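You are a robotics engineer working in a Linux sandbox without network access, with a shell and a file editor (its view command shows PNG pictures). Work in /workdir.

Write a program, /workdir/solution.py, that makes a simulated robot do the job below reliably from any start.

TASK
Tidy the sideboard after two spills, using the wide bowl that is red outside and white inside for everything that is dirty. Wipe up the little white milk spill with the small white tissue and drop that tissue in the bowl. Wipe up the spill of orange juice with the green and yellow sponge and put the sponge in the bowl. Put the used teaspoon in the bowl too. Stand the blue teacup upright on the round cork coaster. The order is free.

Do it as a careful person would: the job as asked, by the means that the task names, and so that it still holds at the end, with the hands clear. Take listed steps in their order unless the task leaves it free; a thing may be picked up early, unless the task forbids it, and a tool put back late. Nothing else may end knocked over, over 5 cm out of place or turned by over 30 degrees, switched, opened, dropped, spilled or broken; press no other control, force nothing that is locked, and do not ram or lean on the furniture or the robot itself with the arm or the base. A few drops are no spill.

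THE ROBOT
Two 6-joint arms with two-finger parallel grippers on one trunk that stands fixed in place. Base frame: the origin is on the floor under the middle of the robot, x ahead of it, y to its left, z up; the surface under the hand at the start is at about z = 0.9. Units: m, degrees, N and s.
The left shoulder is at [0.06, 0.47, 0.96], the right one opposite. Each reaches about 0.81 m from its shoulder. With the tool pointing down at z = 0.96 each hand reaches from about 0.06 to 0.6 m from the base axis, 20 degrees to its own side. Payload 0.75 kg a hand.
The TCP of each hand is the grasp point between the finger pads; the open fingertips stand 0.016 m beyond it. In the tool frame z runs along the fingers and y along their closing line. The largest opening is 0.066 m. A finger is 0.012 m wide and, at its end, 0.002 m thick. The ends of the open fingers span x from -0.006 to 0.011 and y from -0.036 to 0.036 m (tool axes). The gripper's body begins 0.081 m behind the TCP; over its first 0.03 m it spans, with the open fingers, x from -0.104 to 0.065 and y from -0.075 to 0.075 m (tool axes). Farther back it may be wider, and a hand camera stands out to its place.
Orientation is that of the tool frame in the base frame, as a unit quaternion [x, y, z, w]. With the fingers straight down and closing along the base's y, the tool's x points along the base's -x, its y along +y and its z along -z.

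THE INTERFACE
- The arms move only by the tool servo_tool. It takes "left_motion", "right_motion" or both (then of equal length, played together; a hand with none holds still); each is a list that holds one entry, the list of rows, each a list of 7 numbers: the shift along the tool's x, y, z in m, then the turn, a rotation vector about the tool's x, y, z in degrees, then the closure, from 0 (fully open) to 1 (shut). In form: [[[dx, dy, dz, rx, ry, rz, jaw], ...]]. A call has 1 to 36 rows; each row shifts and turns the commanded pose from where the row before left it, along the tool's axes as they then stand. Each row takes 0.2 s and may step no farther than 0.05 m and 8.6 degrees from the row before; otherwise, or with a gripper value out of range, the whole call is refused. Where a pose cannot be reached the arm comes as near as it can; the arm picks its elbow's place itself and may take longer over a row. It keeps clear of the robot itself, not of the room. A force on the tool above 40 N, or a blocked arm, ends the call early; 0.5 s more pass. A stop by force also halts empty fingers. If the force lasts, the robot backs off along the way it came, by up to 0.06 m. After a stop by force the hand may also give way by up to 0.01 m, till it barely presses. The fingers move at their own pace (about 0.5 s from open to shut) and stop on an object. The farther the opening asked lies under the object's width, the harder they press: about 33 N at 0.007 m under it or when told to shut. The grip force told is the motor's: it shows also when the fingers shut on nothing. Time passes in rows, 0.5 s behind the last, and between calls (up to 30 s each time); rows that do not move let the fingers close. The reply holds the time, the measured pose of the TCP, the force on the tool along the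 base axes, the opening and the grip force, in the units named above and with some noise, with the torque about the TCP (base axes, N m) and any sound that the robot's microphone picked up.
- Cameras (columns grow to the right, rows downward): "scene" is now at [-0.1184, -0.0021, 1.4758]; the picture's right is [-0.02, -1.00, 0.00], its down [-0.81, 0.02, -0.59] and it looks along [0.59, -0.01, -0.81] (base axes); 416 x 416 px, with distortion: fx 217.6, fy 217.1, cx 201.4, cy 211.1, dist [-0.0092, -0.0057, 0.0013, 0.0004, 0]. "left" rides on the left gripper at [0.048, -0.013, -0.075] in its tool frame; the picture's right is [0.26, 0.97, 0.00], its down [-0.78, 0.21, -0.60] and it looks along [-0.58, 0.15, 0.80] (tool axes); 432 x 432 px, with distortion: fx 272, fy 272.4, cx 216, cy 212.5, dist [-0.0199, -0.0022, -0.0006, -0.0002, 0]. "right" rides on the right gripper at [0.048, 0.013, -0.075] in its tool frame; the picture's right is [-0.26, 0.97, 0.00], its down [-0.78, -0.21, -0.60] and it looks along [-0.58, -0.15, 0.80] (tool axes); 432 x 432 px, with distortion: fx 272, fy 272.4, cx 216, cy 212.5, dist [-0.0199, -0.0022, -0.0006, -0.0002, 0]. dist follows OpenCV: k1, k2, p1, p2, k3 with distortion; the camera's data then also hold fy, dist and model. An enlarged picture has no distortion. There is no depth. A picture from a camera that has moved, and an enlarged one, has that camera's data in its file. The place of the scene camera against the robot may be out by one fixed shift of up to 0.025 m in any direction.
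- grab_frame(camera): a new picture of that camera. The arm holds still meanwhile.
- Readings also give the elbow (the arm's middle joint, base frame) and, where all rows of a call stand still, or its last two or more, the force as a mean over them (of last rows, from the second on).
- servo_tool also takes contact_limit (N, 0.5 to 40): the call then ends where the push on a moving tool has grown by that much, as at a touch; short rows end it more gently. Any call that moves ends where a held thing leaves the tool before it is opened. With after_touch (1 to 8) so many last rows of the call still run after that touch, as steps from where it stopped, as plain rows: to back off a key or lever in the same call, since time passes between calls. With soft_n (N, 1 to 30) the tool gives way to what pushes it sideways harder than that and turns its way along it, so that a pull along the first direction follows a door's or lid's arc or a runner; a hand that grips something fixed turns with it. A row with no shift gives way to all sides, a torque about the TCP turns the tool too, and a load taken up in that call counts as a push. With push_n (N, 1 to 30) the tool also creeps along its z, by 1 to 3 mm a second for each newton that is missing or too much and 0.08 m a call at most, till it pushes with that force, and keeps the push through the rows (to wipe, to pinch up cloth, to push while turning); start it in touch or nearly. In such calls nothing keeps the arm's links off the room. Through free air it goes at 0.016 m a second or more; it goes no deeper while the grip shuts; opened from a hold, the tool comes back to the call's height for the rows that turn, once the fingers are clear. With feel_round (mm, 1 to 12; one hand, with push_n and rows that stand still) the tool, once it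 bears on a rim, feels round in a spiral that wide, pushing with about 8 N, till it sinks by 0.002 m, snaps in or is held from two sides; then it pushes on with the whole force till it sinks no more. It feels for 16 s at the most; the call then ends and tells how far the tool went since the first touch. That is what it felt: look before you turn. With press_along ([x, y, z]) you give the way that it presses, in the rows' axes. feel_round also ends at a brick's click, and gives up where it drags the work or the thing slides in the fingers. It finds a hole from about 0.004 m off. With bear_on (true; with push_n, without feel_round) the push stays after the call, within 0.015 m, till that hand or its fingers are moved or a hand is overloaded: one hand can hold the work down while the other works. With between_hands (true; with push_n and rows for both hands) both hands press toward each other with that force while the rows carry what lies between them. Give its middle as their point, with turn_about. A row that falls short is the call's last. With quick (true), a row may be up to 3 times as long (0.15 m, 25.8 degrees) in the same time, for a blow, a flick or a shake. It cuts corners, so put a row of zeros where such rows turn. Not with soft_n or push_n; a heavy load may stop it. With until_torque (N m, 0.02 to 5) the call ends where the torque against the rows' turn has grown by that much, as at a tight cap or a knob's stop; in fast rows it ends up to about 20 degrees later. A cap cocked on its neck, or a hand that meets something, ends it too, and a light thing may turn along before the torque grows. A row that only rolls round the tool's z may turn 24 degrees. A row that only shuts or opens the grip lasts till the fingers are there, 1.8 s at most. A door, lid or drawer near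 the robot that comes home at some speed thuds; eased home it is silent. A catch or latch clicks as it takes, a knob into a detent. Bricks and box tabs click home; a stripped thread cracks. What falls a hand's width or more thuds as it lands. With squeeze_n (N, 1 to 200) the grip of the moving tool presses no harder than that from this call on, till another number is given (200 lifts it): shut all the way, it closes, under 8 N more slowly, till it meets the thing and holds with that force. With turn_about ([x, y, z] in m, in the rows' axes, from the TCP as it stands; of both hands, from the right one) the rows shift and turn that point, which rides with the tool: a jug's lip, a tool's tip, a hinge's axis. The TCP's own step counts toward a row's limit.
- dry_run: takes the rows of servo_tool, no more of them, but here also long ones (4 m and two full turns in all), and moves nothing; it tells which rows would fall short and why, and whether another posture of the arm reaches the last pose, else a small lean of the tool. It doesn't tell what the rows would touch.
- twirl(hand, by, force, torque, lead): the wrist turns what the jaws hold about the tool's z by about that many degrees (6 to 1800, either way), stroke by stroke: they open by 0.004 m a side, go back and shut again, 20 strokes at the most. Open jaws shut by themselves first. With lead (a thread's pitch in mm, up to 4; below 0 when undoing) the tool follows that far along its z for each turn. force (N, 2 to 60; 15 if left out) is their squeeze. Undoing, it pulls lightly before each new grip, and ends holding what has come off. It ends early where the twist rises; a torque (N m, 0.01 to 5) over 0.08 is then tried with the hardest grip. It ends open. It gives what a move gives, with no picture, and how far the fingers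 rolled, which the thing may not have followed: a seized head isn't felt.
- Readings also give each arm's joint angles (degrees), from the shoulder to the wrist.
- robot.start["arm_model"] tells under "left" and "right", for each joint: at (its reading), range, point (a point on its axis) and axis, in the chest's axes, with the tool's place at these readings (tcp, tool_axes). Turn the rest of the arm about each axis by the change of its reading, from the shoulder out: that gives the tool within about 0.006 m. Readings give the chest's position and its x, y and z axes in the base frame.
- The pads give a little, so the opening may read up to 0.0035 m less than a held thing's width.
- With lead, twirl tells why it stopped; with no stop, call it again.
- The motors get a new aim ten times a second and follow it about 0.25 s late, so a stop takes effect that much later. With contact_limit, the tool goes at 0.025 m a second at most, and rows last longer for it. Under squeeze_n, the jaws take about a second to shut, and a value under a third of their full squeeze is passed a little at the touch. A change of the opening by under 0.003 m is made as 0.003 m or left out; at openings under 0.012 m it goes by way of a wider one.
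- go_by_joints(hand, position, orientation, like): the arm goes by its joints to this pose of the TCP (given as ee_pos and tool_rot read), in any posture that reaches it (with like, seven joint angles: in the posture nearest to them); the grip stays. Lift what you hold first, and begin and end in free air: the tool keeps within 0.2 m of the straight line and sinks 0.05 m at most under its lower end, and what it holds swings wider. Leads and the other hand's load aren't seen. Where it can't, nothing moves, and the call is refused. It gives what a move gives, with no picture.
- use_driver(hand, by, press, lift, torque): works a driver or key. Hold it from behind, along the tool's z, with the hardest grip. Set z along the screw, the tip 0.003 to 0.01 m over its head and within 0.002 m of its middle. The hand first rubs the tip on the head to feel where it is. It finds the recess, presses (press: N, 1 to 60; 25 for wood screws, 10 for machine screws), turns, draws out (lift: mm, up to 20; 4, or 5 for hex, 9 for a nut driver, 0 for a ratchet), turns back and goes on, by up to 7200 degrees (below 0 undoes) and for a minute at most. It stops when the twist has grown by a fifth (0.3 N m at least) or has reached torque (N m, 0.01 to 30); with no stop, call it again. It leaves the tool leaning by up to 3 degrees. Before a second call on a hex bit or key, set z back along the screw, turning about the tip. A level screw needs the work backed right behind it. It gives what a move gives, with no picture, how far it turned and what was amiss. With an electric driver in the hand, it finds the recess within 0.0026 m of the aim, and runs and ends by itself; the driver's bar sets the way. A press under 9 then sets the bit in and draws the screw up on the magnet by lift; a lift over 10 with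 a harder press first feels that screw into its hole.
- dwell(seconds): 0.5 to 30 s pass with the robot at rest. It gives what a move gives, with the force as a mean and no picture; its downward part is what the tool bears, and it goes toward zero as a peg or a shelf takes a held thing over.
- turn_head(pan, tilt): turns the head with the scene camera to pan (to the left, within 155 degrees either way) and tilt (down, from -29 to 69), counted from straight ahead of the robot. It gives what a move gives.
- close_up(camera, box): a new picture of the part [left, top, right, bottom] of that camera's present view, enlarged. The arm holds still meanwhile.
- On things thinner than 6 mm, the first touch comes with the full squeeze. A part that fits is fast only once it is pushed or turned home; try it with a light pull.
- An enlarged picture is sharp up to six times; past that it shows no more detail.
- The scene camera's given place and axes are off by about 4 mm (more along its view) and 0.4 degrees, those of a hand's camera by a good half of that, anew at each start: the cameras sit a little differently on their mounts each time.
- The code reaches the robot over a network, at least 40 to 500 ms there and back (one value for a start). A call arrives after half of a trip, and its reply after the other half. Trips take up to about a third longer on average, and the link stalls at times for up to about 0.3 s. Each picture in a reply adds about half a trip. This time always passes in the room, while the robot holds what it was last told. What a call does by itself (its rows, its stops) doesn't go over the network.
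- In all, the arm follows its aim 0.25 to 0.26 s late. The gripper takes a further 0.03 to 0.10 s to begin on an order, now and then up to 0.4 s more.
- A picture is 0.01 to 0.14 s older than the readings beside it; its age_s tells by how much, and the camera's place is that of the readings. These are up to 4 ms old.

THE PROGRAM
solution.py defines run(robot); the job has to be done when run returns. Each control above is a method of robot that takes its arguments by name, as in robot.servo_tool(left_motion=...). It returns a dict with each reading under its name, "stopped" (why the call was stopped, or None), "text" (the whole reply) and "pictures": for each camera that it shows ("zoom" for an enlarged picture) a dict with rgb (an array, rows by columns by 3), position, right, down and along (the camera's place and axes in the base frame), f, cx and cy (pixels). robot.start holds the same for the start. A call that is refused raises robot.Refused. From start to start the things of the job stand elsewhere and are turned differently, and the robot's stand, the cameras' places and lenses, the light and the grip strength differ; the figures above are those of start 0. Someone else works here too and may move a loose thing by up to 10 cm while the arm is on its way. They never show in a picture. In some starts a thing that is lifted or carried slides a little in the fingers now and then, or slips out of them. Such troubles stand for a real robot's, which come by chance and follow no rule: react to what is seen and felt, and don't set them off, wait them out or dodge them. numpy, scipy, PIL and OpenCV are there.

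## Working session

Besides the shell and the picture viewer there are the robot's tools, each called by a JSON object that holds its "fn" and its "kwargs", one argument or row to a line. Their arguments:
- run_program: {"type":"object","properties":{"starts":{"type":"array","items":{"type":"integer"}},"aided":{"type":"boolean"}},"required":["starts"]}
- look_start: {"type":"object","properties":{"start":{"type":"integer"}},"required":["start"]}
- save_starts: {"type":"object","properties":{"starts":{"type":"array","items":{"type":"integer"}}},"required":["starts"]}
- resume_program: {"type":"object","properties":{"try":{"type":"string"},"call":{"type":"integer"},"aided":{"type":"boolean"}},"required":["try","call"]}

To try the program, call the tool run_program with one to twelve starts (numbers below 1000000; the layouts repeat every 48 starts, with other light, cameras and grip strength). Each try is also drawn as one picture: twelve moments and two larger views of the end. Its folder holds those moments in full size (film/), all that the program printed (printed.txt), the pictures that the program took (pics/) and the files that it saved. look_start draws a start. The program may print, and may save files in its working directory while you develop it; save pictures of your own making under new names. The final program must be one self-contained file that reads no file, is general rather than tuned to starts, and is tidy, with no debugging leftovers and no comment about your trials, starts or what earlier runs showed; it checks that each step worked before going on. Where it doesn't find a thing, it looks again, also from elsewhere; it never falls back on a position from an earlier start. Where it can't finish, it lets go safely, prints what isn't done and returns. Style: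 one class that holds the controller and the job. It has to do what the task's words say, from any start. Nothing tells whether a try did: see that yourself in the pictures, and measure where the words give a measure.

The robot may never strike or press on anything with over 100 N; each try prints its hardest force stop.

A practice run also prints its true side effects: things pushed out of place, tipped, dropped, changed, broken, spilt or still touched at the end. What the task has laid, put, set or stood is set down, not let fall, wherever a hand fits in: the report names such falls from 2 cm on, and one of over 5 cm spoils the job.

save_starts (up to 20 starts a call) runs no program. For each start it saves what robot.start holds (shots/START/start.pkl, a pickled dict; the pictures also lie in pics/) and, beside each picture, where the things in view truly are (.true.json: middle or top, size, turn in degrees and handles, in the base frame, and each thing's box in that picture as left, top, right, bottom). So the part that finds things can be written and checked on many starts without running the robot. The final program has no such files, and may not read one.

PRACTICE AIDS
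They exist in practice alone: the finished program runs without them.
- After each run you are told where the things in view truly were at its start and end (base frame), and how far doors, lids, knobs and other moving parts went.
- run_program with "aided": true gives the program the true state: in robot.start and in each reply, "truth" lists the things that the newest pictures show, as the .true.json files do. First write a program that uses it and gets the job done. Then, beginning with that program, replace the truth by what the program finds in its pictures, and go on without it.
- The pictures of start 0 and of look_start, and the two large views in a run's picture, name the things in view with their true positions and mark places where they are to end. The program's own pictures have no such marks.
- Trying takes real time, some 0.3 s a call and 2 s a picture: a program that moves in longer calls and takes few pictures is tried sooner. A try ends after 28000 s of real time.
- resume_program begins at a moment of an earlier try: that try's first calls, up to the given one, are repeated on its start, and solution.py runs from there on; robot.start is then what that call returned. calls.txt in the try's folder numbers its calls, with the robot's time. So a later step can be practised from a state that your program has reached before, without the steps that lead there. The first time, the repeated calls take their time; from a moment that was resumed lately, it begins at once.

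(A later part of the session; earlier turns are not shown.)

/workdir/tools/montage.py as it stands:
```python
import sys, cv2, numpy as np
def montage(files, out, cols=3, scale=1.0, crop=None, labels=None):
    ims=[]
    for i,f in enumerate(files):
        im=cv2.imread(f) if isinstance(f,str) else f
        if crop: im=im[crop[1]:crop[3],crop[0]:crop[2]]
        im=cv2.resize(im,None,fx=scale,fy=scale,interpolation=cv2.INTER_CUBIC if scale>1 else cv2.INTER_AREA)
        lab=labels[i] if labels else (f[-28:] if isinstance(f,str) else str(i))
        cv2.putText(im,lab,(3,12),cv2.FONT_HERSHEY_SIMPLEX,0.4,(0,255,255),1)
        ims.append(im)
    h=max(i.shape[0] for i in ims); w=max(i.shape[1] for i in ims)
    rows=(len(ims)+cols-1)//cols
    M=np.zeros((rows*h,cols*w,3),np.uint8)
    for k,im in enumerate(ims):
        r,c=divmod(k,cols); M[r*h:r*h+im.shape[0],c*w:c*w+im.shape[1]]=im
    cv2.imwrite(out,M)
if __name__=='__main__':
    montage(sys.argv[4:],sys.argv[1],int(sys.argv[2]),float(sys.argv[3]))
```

```bash
cd /workdir; ls -R runs/004_start0; cat runs/004_start0/calls.txt; grep -v "^{'stopped" runs/004_start0/printed.txt | cut -c1-400 | grep -v "^left_\|^right_\|^chest" | head -50; grep "^{'stopped" runs/004_start0/printed.txt | head -2| cut -c1-900; python tools/montage.py view/a.png 3 1.0 runs/004_start0/pics/*zoom*.png
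```

```text
runs/004_start0:
calls.txt
film
film.png
pics
printed.txt
solution.py

runs/004_start0/film:
00_0s.png
01_0s.png
02_0s.png
03_7s.png
04_7s.png
05_7s.png
06_7s.png
07_7s.png
08_7s.png
09_11s.png
10_11s.png
11_11s.png

runs/004_start0/pics:
000_left.json
000_left.png
000_right.json
000_right.png
000_scene.json
000_scene.png
001_zoom.json
001_zoom.png
002_zoom.json
002_zoom.png
003_zoom.json
003_zoom.png
004_zoom.json
004_zoom.png
005_zoom.json
005_zoom.png
006_zoom.json
006_zoom.png
013_left.json
013_left.png
1 0.2 s close_up
2 0.7 s close_up
3 1.2 s close_up
4 1.7 s close_up
5 2.3 s close_up
6 2.8 s close_up
7 3.3 s dry_run
8 4.8 s servo_tool
9 6.9 s servo_tool
10 8.2 s dwell
11 9.8 s turn_head
12 10.2 s grab_frame
/workdir/runs/004_start0 3.13.15 (main, Aug  5 2026, 12:25:43) [GCC 15.3.0] ['Refused', 'start']
[{'name': 'small tissue', 'centre': [0.409, -0.133, 0.905], 'corners': [[0.475, -0.163, 0.906], [0.429, -0.067, 0.9], [0.348, -0.113, 0.9], [0.39, -0.201, 0.9]], 'top_z': 0.917, 'own_corners': [[0.348, -0.113, 0.9], [0.39, -0.201, 0.9], [0.475, -0.163, 0.906], [0.429, -0.067, 0.9]], 'lies_open': 0.92}, {'name': 'noodle bowl', 'centre': [0.344, 0.038, 0.942], 'size': [0.19, 0.187, 0.085], 'yaw': 87
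zoom {'position': array([-0.1184, -0.0021,  1.4758]), 'right': array([-0.0229, -0.9997,  0.    ]), 'down': array([-0.8076,  0.0185, -0.5894]), 'along': array([ 0.5892, -0.0135, -0.8078]), 'f': 371.8, 'cx': 235.1, 'cy': 256.0, 'age_s': 0.049, 'rgb': (416, 416, 3)}
1.71 times; it has an f, cx and cy of its own
left hand would fall short: row 1 (row 1: the arm is stretched; short by 0.221 m and 0.0 degrees; no clear posture reaches the last pose from here)
time: 4.8
left joints allow a turn about the tool's z of: [220.0, -120.0]
head pan, tilt: [-1.3, 53.9]
left {'position': array([0.2107, 0.2393, 1.2441]), 'right': array([-0.2574,  0.9662,  0.017 ]), 'down': array([0.7828, 0.1982, 0.5899]), 'along': array([ 0.5666,  0.1651, -0.8073]), 'f': 272.0, 'cx': 216.0, 'cy': 212.5, 'fy': 272.4, 'dist': array([-0.0199, -0.0022, -0.0006, -0.0002,  0.    ]), 'model': 'radial', 'age_s': 0.05, 'rgb': (432, 432, 3)}
{'stopped': None, 'text': '..', '1.71 times; it has an f, cx and cy of its own': '', 'truth': '..', 'pictures': ['zoom']}
{'stopped': None, 'text': '..', 'left hand would fall short': 'row 1 (row 1: the arm is stretched; short by 0.221 m and 0.0 degrees; no clear posture reaches the last pose from here)', 'truth': '..', 'pictures': []}
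```

View /workdir/view/a.png

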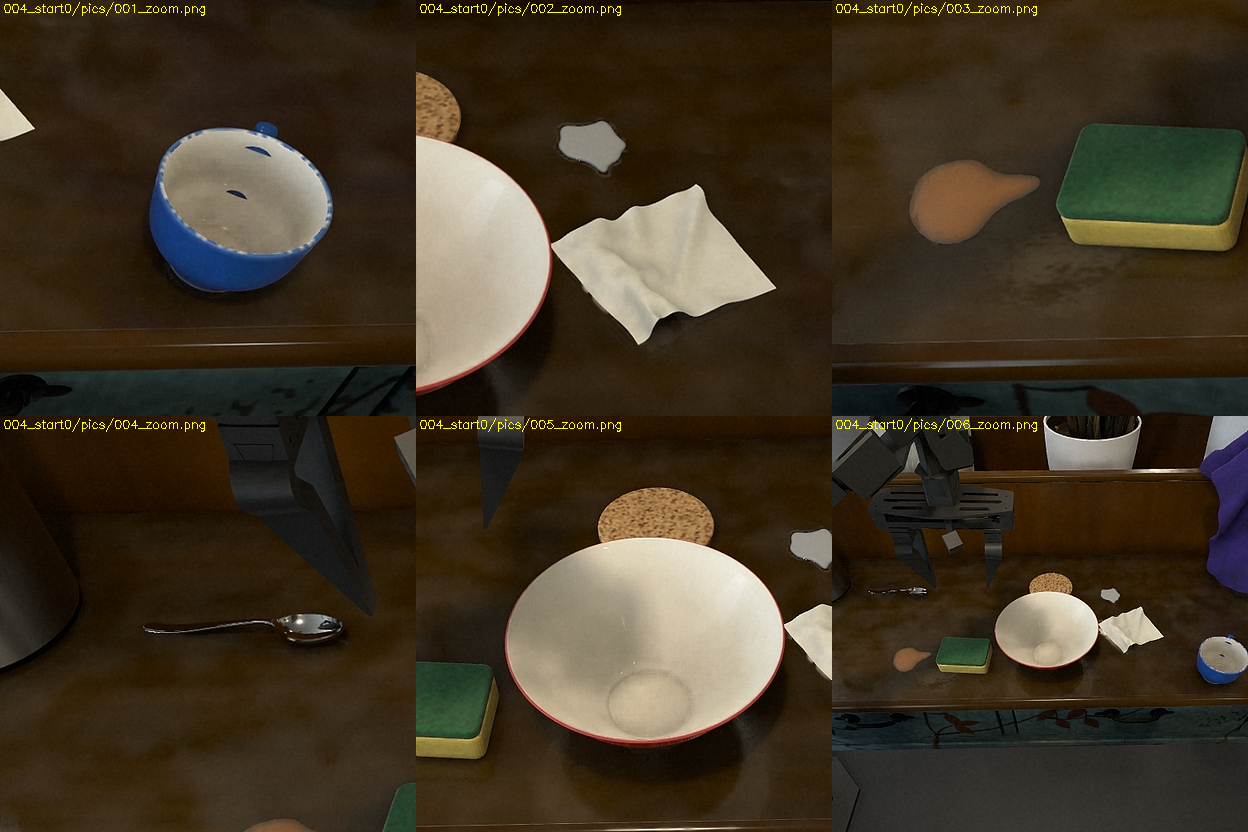

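View /workdir/runs/004_start0/film.png

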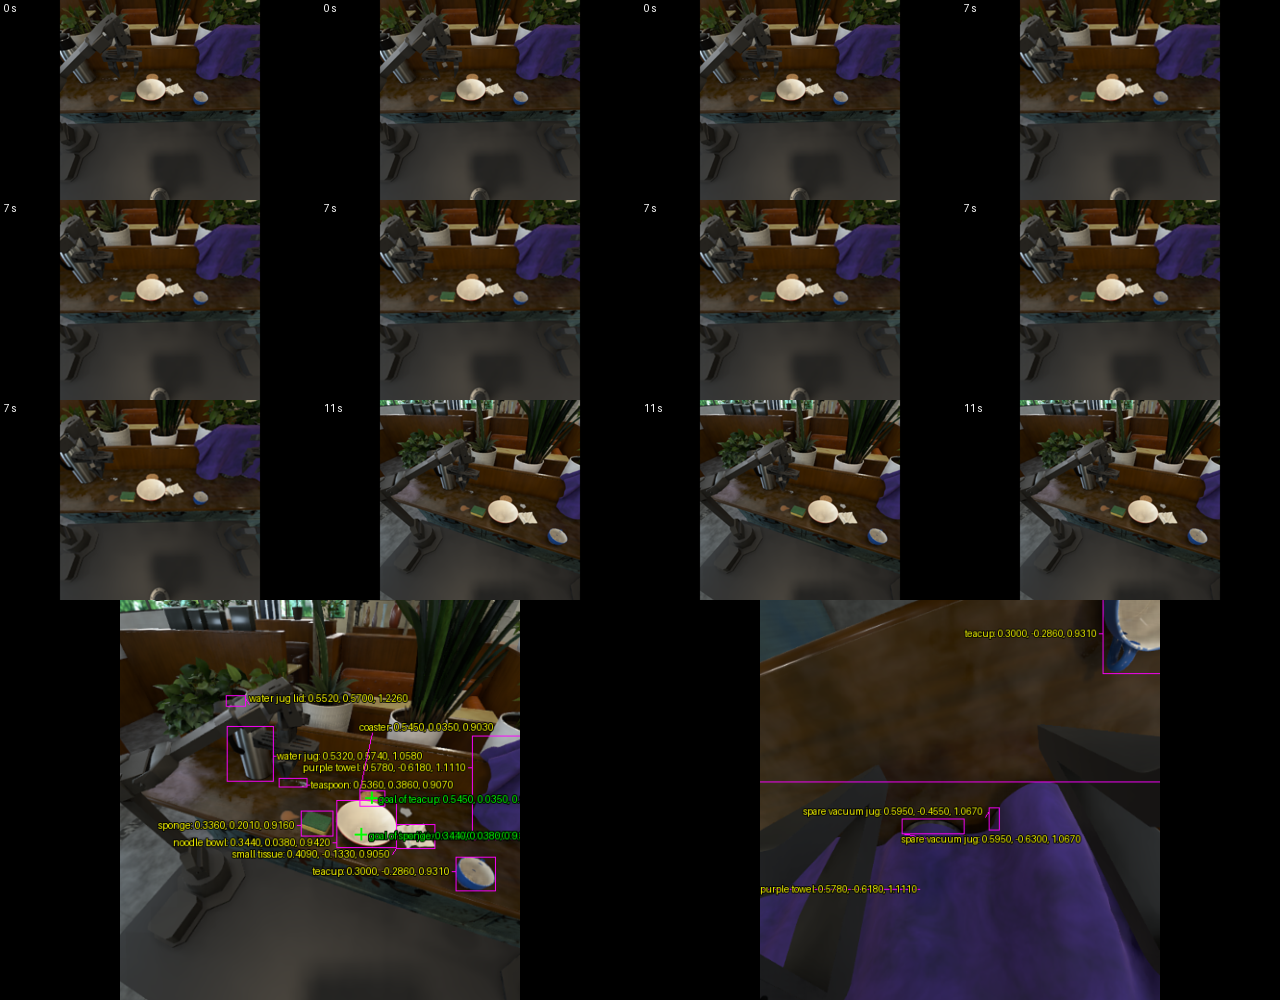

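```bash
cd /workdir; python -c "
import sys; sys.path.insert(0,'tools')
from montage import montage
montage(['runs/004_start0/pics/000_left.png','runs/004_start0/pics/013_left.png','runs/004_start0/pics/000_right.png'],'view/a.png',3,1.0)
import cv2; print(cv2.imread('runs/004_start0/film/00_0s.png').shape)
"
python - <<'E'
import json,pickle,numpy as np
for i in range(40):
    t=json.load(open(f'/workdir/shots/{i}/pics/000_scene.true.json'))['things']
    s=pickle.load(open(f'/workdir/shots/{i}/start.pkl','rb'))
    d={}
    for c in ['scene','left','right']:
      for x in json.load(open(f'/workdir/shots/{i}/pics/000_{c}.true.json'))['things']:
        if 'centre' in x: d.setdefault(x['name'],x)
    c=np.array(d['sponge']['corners'])
    e=[np.linalg.norm((c[k]-c[k-1])[:2]).round(3).item() for k in range(2)]
    print(i,np.round(s['left_ee_pos'],2),np.round(s['right_ee_pos'],2),s['head pan, tilt'],s['pictures']['scene']['position'].round(2),s['pictures']['scene']['f'],e,d['teacup']['size'][1],d['teacup']['foot_top_z'][0],d['teaspoon']['size'][0], d['noodle bowl']['size'][0], d.get('water jug',{}).get('centre'))
E
```

```text
(400, 640, 3)
0 [0.26 0.14 1.17] [ 0.3  -0.47  1.16] [-1.3, 53.9] [-0.12 -0.    1.48] 217.6 [0.089, 0.06] 0.086 0.9 0.14 0.19 None
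1 [0.29 0.21 1.17] [ 0.3  -0.47  1.16] [2.2, 48.5] [-0.11  0.    1.48] 207.1 [0.089, 0.06] 0.086 0.9 0.14 0.19 None
2 [0.27 0.22 1.17] [ 0.3  -0.47  1.16] [5.2, 53.0] [-0.12  0.01  1.48] 218.3 [0.06, 0.09] 0.086 0.9 0.14 0.19 None
3 [0.3  0.18 1.17] [ 0.3  -0.47  1.16] [-2.7, 57.9] [-0.12 -0.    1.47] 184.2 [0.061, 0.089] 0.086 0.9 0.14 0.19 None
4 [0.29 0.21 1.17] [ 0.3  -0.47  1.16] [0.3, 48.0] [-0.11  0.    1.49] 187.7 [0.09, 0.06] 0.086 0.9 0.14 0.19 None
5 [0.3  0.47 1.17] [ 0.28 -0.22  1.17] [-6.4, 41.8] [-0.1  -0.01  1.5 ] 212.9 [0.089, 0.06] 0.086 0.9 0.14 0.19 [0.533, 0.423, 1.058]
6 [0.29 0.3  1.17] [ 0.3  -0.47  1.16] [13.2, 53.1] [-0.12  0.02  1.48] 220.7 [0.06, 0.089] 0.086 0.9 0.14 0.19 None
7 [0.27 0.23 1.17] [ 0.3  -0.47  1.16] [1.7, 44.5] [-0.11  0.    1.49] 232.8 [0.06, 0.09] 0.086 0.9 0.14 0.19 None
8 [0.3  0.19 1.19] [ 0.3  -0.47  1.16] [5.0, 39.3] [-0.1   0.01  1.5 ] 223.8 [0.09, 0.06] 0.086 0.9 0.14 0.19 None
9 [0.29 0.21 1.17] [ 0.3  -0.47  1.16] [4.8, 52.7] [-0.12  0.01  1.48] 195.9 [0.06, 0.09] 0.086 0.9 0.14 0.19 None
10 [0.29 0.21 1.17] [ 0.3  -0.47  1.16] [3.3, 54.6] [-0.12  0.01  1.47] 205.3 [0.06, 0.09] 0.086 0.9 0.14 0.19 None
11 [0.29 0.2  1.17] [ 0.3  -0.47  1.16] [2.7, 48.7] [-0.11  0.    1.48] 206.9 [0.09, 0.06] 0.086 0.9 0.14 0.19 None
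12 [0.25 0.14 1.17] [ 0.3  -0.47  1.16] [4.6, 56.4] [-0.12  0.01  1.47] 189.9 [0.06, 0.089] 0.086 0.9 0.14 0.19 None
13 [0.26 0.12 1.17] [ 0.26 -0.12  1.17] [-8.3, 52.1] [-0.12 -0.01  1.48] 216.3 [0.089, 0.06] 0.086 0.9 0.14 0.19 None
14 [0.31 0.28 1.17] [ 0.3  -0.47  1.16] [11.4, 50.6] [-0.12  0.02  1.48] 192.9 [0.089, 0.06] 0.086 0.9 0.14 0.19 [0.532, 0.624, 1.058]
15 [0.27 0.22 1.2 ] [ 0.3  -0.47  1.16] [12.0, 54.2] [-0.12  0.02  1.48] 216.7 [0.09, 0.06] 0.086 0.9 0.14 0.19 None
16 [0.31 0.28 1.17] [ 0.3  -0.47  1.16] [1.8, 40.8] [-0.1  0.   1.5] 225.2 [0.089, 0.06] 0.086 0.9 0.14 0.19 [0.532, 0.624, 1.058]
17 [0.27 0.23 1.17] [ 0.3  -0.47  1.16] [8.3, 48.0] [-0.11  0.01  1.49] 196.6 [0.089, 0.06] 0.086 0.9 0.14 0.19 None
18 [0.29 0.2  1.17] [ 0.3  -0.47  1.16] [5.9, 57.2] [-0.12  0.01  1.47] 201.8 [0.09, 0.059] 0.086 0.9 0.14 0.19 None
19 [0.29 0.21 1.17] [ 0.3  -0.47  1.16] [2.9, 53.3] [-0.12  0.    1.48] 215.4 [0.06, 0.09] 0.086 0.9 0.14 0.19 None
20 [0.3  0.19 1.17] [ 0.3  -0.47  1.16] [1.2, 41.8] [-0.1  0.   1.5] 223.6 [0.06, 0.09] 0.086 0.9 0.14 0.19 None
21 [0.3  0.19 1.19] [ 0.3  -0.47  1.16] [1.0, 39.5] [-0.1  0.   1.5] 203.3 [0.089, 0.06] 0.086 0.9 0.14 0.19 None
22 [0.3  0.47 1.17] [ 0.3  -0.18  1.17] [-10.9, 46.6] [-0.11 -0.02  1.49] 191.9 [0.09, 0.059] 0.086 0.9 0.14 0.19 [0.532, 0.424, 1.058]
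23 [0.31 0.18 1.17] [ 0.28 -0.09  1.17] [-2.2, 42.1] [-0.1 -0.   1.5] 232.5 [0.09, 0.059] 0.086 0.9 0.14 0.19 None
24 [0.3  0.29 1.17] [ 0.3  -0.47  1.16] [6.2, 54.3] [-0.12  0.01  1.48] 206.5 [0.06, 0.09] 0.086 0.9 0.14 0.19 [0.532, 0.624, 1.058]
25 [0.32 0.38 1.17] [ 0.3  -0.47  1.16] [17.1, 43.7] [-0.11  0.03  1.49] 203.7 [0.06, 0.089] 0.086 0.9 0.14 0.19 [0.532, 0.724, 1.058]
26 [0.25 0.14 1.17] [ 0.3  -0.47  1.16] [-0.3, 52.4] [-0.12 -0.    1.48] 210.7 [0.089, 0.06] 0.086 0.9 0.14 0.19 None
27 [0.26 0.13 1.17] [ 0.28 -0.09  1.17] [-6.9, 56.3] [-0.12 -0.01  1.47] 227.5 [0.06, 0.09] 0.086 0.9 0.14 0.19 None
28 [0.27 0.12 1.17] [ 0.26 -0.13  1.17] [-7.9, 46.2] [-0.11 -0.01  1.49] 230.9 [0.06, 0.09] 0.086 0.9 0.14 0.19 None
29 [0.26 0.12 1.17] [ 0.27 -0.09  1.17] [-1.4, 47.5] [-0.11 -0.    1.49] 185.3 [0.09, 0.06] 0.086 0.9 0.14 0.19 None
30 [0.29 0.2  1.17] [ 0.3  -0.47  1.16] [1.3, 44.6] [-0.11  0.    1.49] 228.4 [0.089, 0.06] 0.086 0.9 0.14 0.19 None
31 [0.32 0.42 1.17] [ 0.3  -0.47  1.16] [12.5, 43.3] [-0.11  0.02  1.49] 217.4 [0.06, 0.09] 0.086 0.9 0.14 0.19 [0.532, 0.724, 1.058]
32 [0.26 0.13 1.17] [ 0.3  -0.47  1.16] [2.6, 45.1] [-0.11  0.    1.49] 222.3 [0.09, 0.059] 0.086 0.9 0.14 0.19 None
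33 [0.26 0.14 1.17] [ 0.3  -0.47  1.16] [-0.1, 56.7] [-0.12 -0.    1.47] 197.0 [0.089, 0.06] 0.086 0.9 0.14 0.19 None
34 [0.27 0.12 1.17] [ 0.27 -0.11  1.17] [-4.2, 56.5] [-0.12 -0.01  1.47] 207.5 [0.06, 0.09] 0.086 0.9 0.14 0.19 None
35 [0.28 0.22 1.2 ] [ 0.3  -0.47  1.16] [0.3, 55.9] [-0.12  0.    1.47] 207.9 [0.09, 0.06] 0.086 0.9 0.14 0.19 None
36 [0.3  0.47 1.17] [ 0.3  -0.19  1.17] [-10.8, 50.8] [-0.12 -0.02  1.48] 186.2 [0.06, 0.089] 0.086 0.9 0.14 0.19 [0.533, 0.423, 1.058]
37 [0.29 0.3  1.17] [ 0.3  -0.47  1.16] [10.8, 39.3] [-0.1   0.02  1.5 ] 183.7 [0.06, 0.09] 0.086 0.9 0.14 0.19 None
38 [0.27 0.11 1.17] [ 0.27 -0.1   1.17] [-0.9, 52.5] [-0.12 -0.    1.48] 195.2 [0.089, 0.06] 0.086 0.9 0.14 0.19 None
39 [0.28 0.22 1.2 ] [ 0.3  -0.47  1.16] [1.3, 49.0] [-0.11  0.    1.48] 231.3 [0.06, 0.089] 0.086 0.9 0.14 0.19 None
```

View /workdir/view/a.png

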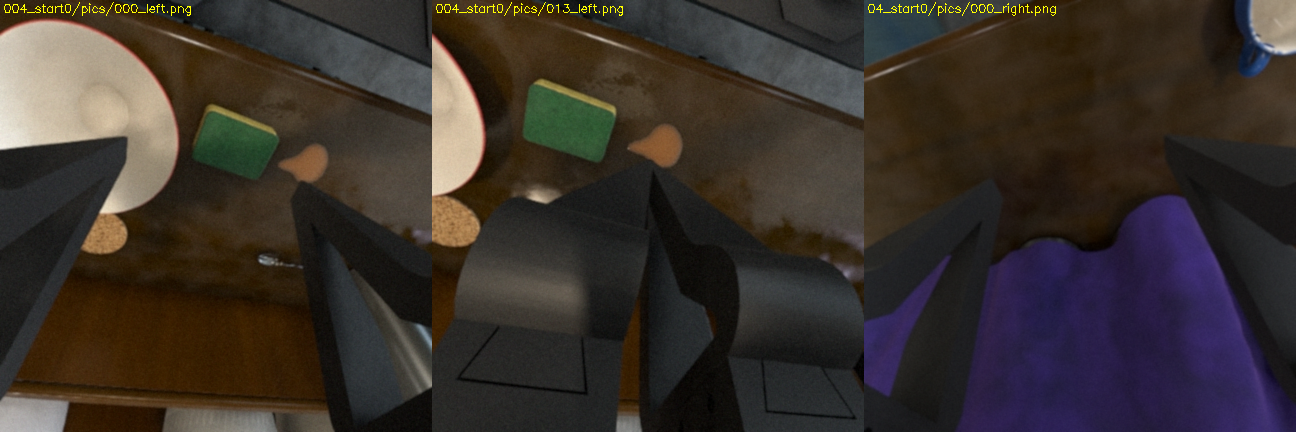

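```bash
cd /workdir; cat > tools/geo.py <<'E'
import numpy as np, json, pickle, cv2
from scipy.spatial.transform import Rotation as Rot
from scipy.optimize import least_squares
def cam_R(p): return np.array([p['right'],p['down'],p['along']],float).T
def project(p,X,R=None,t=None):
    R=cam_R(p) if R is None else R; t=np.array(p['position']) if t is None else t
    d=(np.atleast_2d(X)-t)@R
    x,y=d[:,0]/d[:,2],d[:,1]/d[:,2]
    k1,k2,p1,p2,k3=p.get('dist',[0]*5)
    r2=x*x+y*y; s=1+k1*r2+k2*r2*r2
    xd=x*s+2*p1*x*y+p2*(r2+2*x*x); yd=y*s+p1*(r2+2*y*y)+2*p2*x*y
    return np.c_[p['cx']+p['f']*xd,p['cy']+p.get('fy',p['f'])*yd]
def circle(c,r,z,n=90):
    a=np.linspace(0,2*np.pi,n,endpoint=False)
    return np.c_[c[0]+r*np.cos(a),c[1]+r*np.sin(a),np.full(n,z)]
def load(f):
    p=json.load(open(f+'.json')); p['rgb']=cv2.imread(f+'.png')[:,:,::-1].copy()
    for k in('position','right','down','along'): p[k]=np.array(p[k])
    return p
def things(lst):
    d={}
    for x in lst:
        if 'centre' in x: d.setdefault(x['name'],x)
    return d
def truth_of(i):
    d={}
    for c in ['scene','left','right']:
        for k,v in things(json.load(open(f'/workdir/shots/{i}/pics/000_{c}.true.json'))['things']).items(): d.setdefault(k,v)
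    return d
def draw_truth(p,d,scale=2,R=None,t=None):
    im=cv2.resize(p['rgb'][:,:,::-1],None,fx=scale,fy=scale,interpolation=cv2.INTER_CUBIC).copy()
    def poly(X):
        uv=(project(p,X,R,t)+0.5)*scale-0.5
        cv2.polylines(im,[np.round(uv*16).astype(np.int32)],True,(0,255,255),1,cv2.LINE_AA,4)
    if 'noodle bowl' in d: poly(circle(d['noodle bowl']['centre'],0.0945,0.985))
    if 'coaster' in d: poly(circle(d['coaster']['centre'],0.05,0.906))
    if 'sponge' in d:
        c=np.array(d['sponge']['corners']); c[:,2]=0.932; poly(c)
    if 'teacup' in d:
        y=np.radians(d['teacup']['yaw']); c=np.array(d['teacup']['centre'][:2])-0.013*np.array([np.cos(y),np.sin(y)])
        poly(circle(c,0.043,0.962))
    if 'small tissue' in d: poly(np.array(d['small tissue']['own_corners']))
    if 'teaspoon' in d:
        y=np.radians(d['teaspoon']['yaw']); c=np.array(d['teaspoon']['centre']); e=0.07*np.array([np.cos(y),np.sin(y),0]); poly(np.array([c-e,c+e]))
    return im
E
python - <<'E'
import sys; sys.path.insert(0,'/workdir/tools')
from geo import *; from montage import montage
ims=[]
for i in range(6):
    p=load(f'/workdir/shots/{i}/pics/000_scene'); im=draw_truth(p,truth_of(i),3)
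    u,v=project(p,truth_of(i)['noodle bowl']['centre'])[0]*3
    ims.append(im[int(v-140):int(v+120),int(u-380):int(u+380)])
montage(ims,'/workdir/view/a.png',2)
ims=[draw_truth(load(f'/workdir/shots/{i}/pics/000_left'),truth_of(i),1)[:320] for i in range(8)]
montage(ims,'/workdir/view/b.png',4)
E
```

```text
(no output)
```

View /workdir/view/a.png

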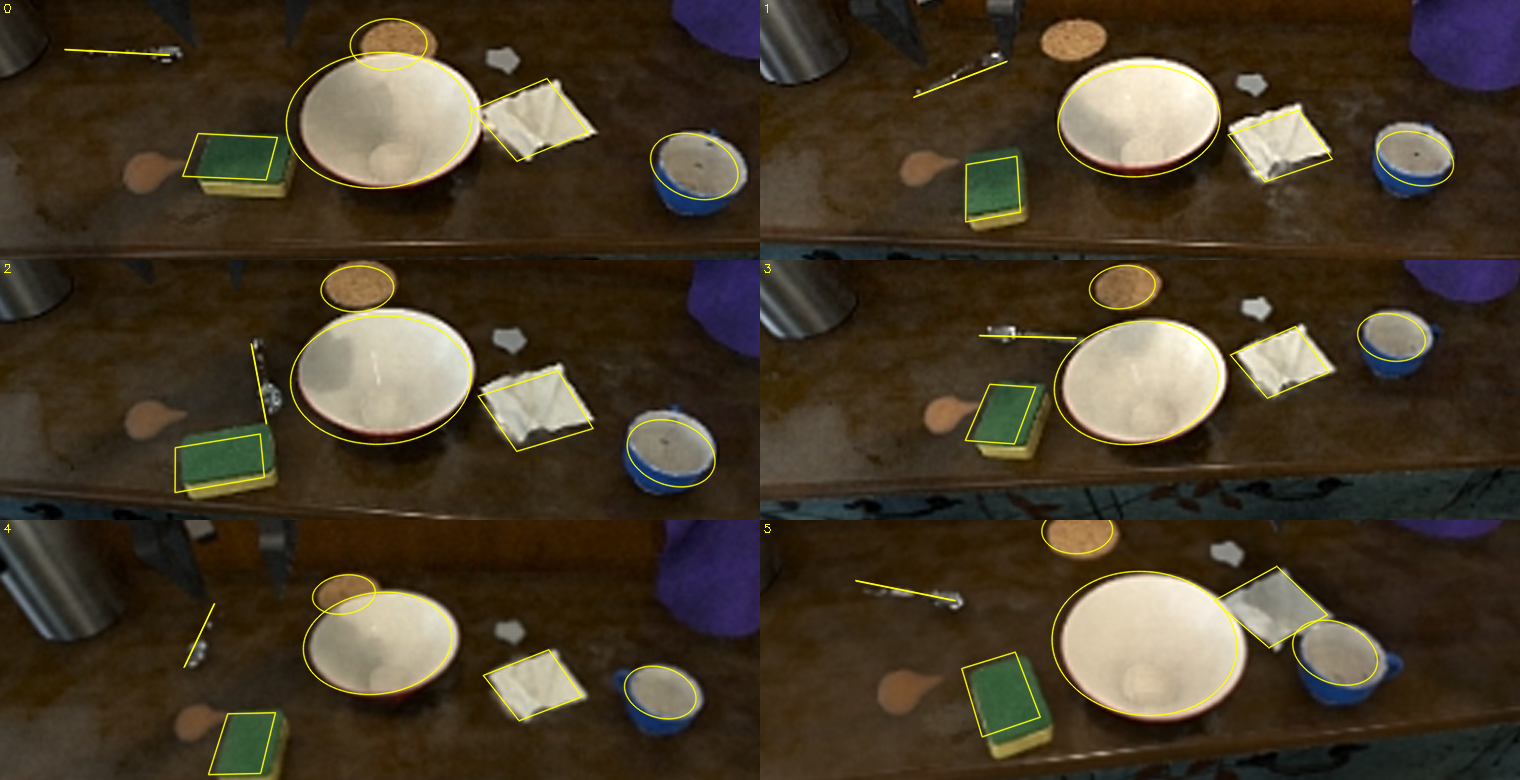

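View /workdir/view/b.png

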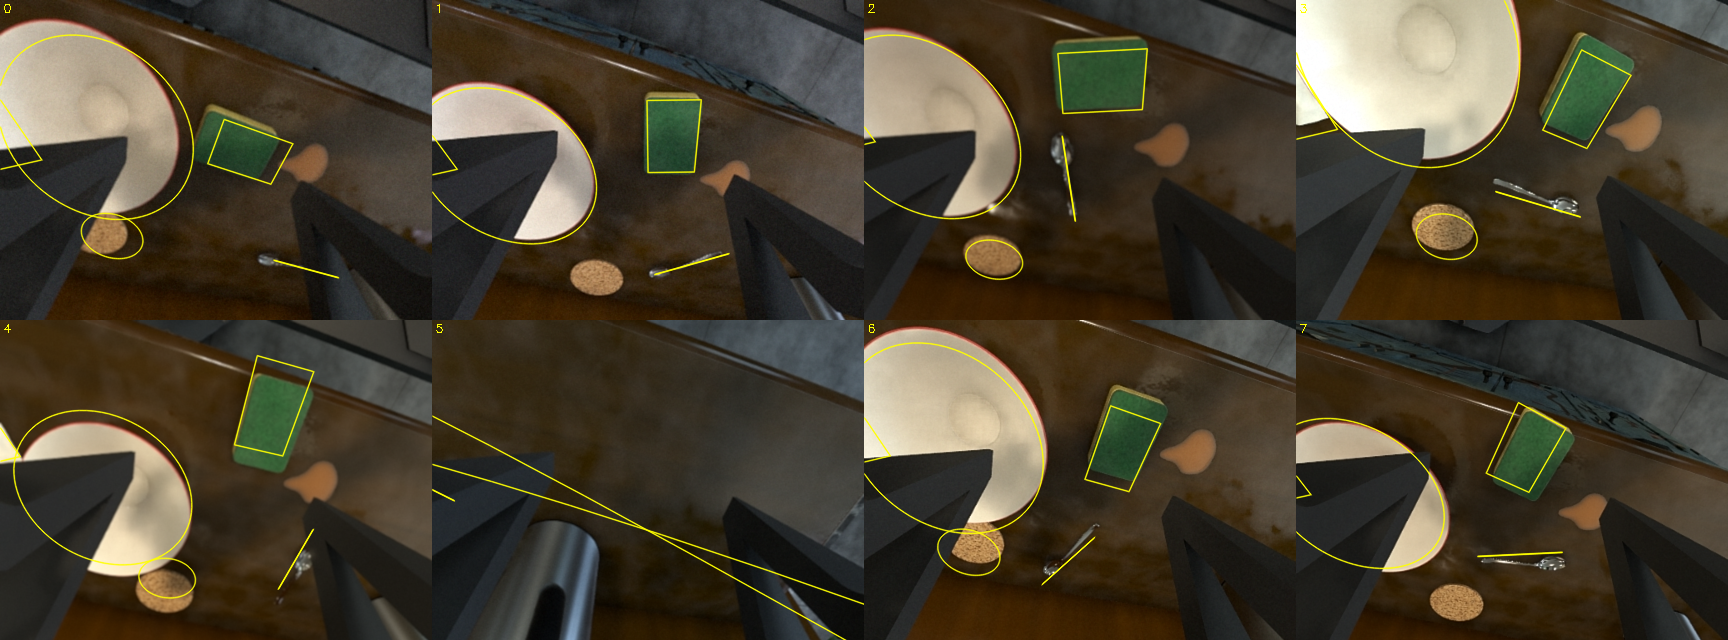

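```bash
cd /workdir; mkdir -p exp; cat > exp/base.py <<'E'
import numpy as np, pickle, cv2
from scipy.spatial.transform import Rotation as Rot, Slerp
SH={'left':np.array([0.06,0.47,0.96]),'right':np.array([0.06,-0.47,0.96])}
DOWN=Rot.from_quat([0,1,0,0])
def orient(side,p,yaw=0,lean=0):
    d=np.array(p)-SH[side]; a=np.arctan2(d[1],d[0])
    return Rot.from_euler('z',a)*Rot.from_euler('y',-np.radians(lean))*Rot.from_euler('z',np.radians(yaw))*DOWN
class B:
    def __init__(s,robot):
        s.r=robot; s.st=dict(robot.start); s.jaw={h:0.0 if s.st[h+'_opening']>0.06 else 1.0 for h in SH}; s.log=[]
    def up(s,r):
        s.st.update(r); return r
    def pose(s,h): return np.array(s.st[h+'_ee_pos']),Rot.from_quat(s.st[h+'_tool_rot'])
    def move(s,h,p=None,R=None,jaw=None,step=0.03,hold=0,**kw):
        p0,R0=s.pose(h); p=p0 if p is None else np.array(p,float); R=R0 if R is None else R
        if jaw is not None: s.jaw[h]=jaw
        n=int(max(1,np.ceil(np.linalg.norm(p-p0)/step),np.ceil(np.degrees((R0.inv()*R).magnitude())/7)))
        sl=Slerp([0,1],Rot.concatenate([R0,R])); rows=[]
        for k in range(n):
            Ra,Rb=sl(k/n),sl((k+1)/n)
            rows.append([*Ra.inv().apply((p-p0)/n),*np.degrees((Ra.inv()*Rb).as_rotvec()),s.jaw[h]])
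        rows+=[[0,0,0,0,0,0,s.jaw[h]]]*hold
        for k in range(0,len(rows),36):
            r=s.up(s.r.servo_tool(**{h+'_motion':[[[float(x) for x in row] for row in rows[k:k+36]]]},**kw))
            if r['stopped']: print('STOP',r['stopped']); break
        p1,R1=s.pose(h)
        print(h,'t',s.st['time'],'aim',p.round(4),'err mm',((p1-p)*1000).round(1),'deg',np.degrees((R1*R.inv()).as_rotvec()).round(1),'F',s.st[h+'_wrist_force'],'open',s.st[h+'_opening'],s.st[h+'_gripper_force'])
        return r
    def rows(s,h,rows,**kw):
        r=s.up(s.r.servo_tool(**{h+'_motion':[[[float(x) for x in row] for row in rows]]},**kw)); s.jaw[h]=rows[-1][6]
        print(h,'t',s.st['time'],'at',s.st[h+'_ee_pos'],'F',s.st[h+'_wrist_force'],'open',s.st[h+'_opening'],s.st[h+'_gripper_force'],r['stopped'], [l for l in r['text'].split('\n') if not l.startswith(('left_','right_','chest','head','time','left joints','right joints'))])
        return r
    def keep(s,p,r):
        s.log.append(dict(pic=p,state={k:v for k,v in s.st.items() if k not in('pictures','text')},truth=r.get('truth')))
        return p
    def grab(s,c):
        r=s.r.grab_frame(camera=c); return s.keep(dict(r['pictures'][c],cam=c),r)
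    def zoom(s,X,half):
        p=s.scene; d=np.array(X)-p['position']; z=d@p['along']
        u,v=p['cx']+p['f']*(d@p['right'])/z,p['cy']+p['f']*(d@p['down'])/z; hh=p['f']*half/z
        b=[int(np.clip(u-hh,0,416-2*hh)),int(np.clip(v-hh,0,416-2*hh))]
        r=s.r.close_up(camera='scene',box=b+[b[0]+int(2*hh),b[1]+int(2*hh)]); return s.keep(dict(r['pictures']['zoom'],cam='zoom'),r)
    def head(s,pan,tilt):
        s.up(s.r.turn_head(pan=pan,tilt=tilt)); s.scene=s.grab('scene'); return s.scene
    def save(s): pickle.dump(s.log,open('log.pkl','wb'))
def things(lst):
    d={}
    for x in lst:
        if 'centre' in x: d.setdefault(x['name'],x)
    return d
E
cat > exp/e1.py <<'E'
def run(robot):
    b=B(robot); b.scene=robot.start['pictures']['scene']
    T=things(robot.start['truth']); bowl=np.array(T['noodle bowl']['centre']); y0=T['small tissue']['centre'][1]
    b.move('left',[0.22,0.45,1.17],DOWN)
    b.move('right',[0.25,-0.47,1.17],DOWN)
    b.head(0,50)
    for dy in(0.38,0.17,-0.08): b.zoom([0.42,y0+dy,0.9],0.2)
    b.head(20,40); b.zoom([0.42,y0+0.17,0.9],0.25)
    b.head(-20,60); b.zoom([0.42,y0+0.17,0.9],0.25)
    b.head(0,50)
    sp=np.array(T['sponge']['centre']); cup=np.array(T['teacup']['centre']); ti=np.array(T['small tissue']['centre'])
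    rng=np.random.default_rng(1)
    for h,pts in(('left',[sp+[0.03,0,0],sp+[0.1,-0.08,0],bowl+[0.1,0.05,0],bowl+[0.2,0.07,0]]),('right',[cup+[0.03,0.03,0],cup+[0.05,0.1,0],ti+[0.03,0,0],ti+[0.09,0.05,0]])):
        for k,q in enumerate(pts):
            for yaw,lean,z in((0,0,1.12),(50,10,1.14),(-50,20,1.1),(0,28,1.08)):
                p=np.array([q[0],q[1],z]); d=np.linalg.norm((p-SH[h])[:2])
                while True:
                    R=orient(h,p,yaw,lean); w=p-R.apply([0,0,0.2])
                    if np.linalg.norm(w-SH[h])<0.585: break
                    lean+=2
                b.move(h,p,R,hold=1); b.grab(h)
        b.move(h,[0.25,0.45*np.sign(SH[h][1]),1.17],DOWN)
    b.save()
E
cat exp/base.py exp/e1.py > solution.py
```

```text
(no output)
```

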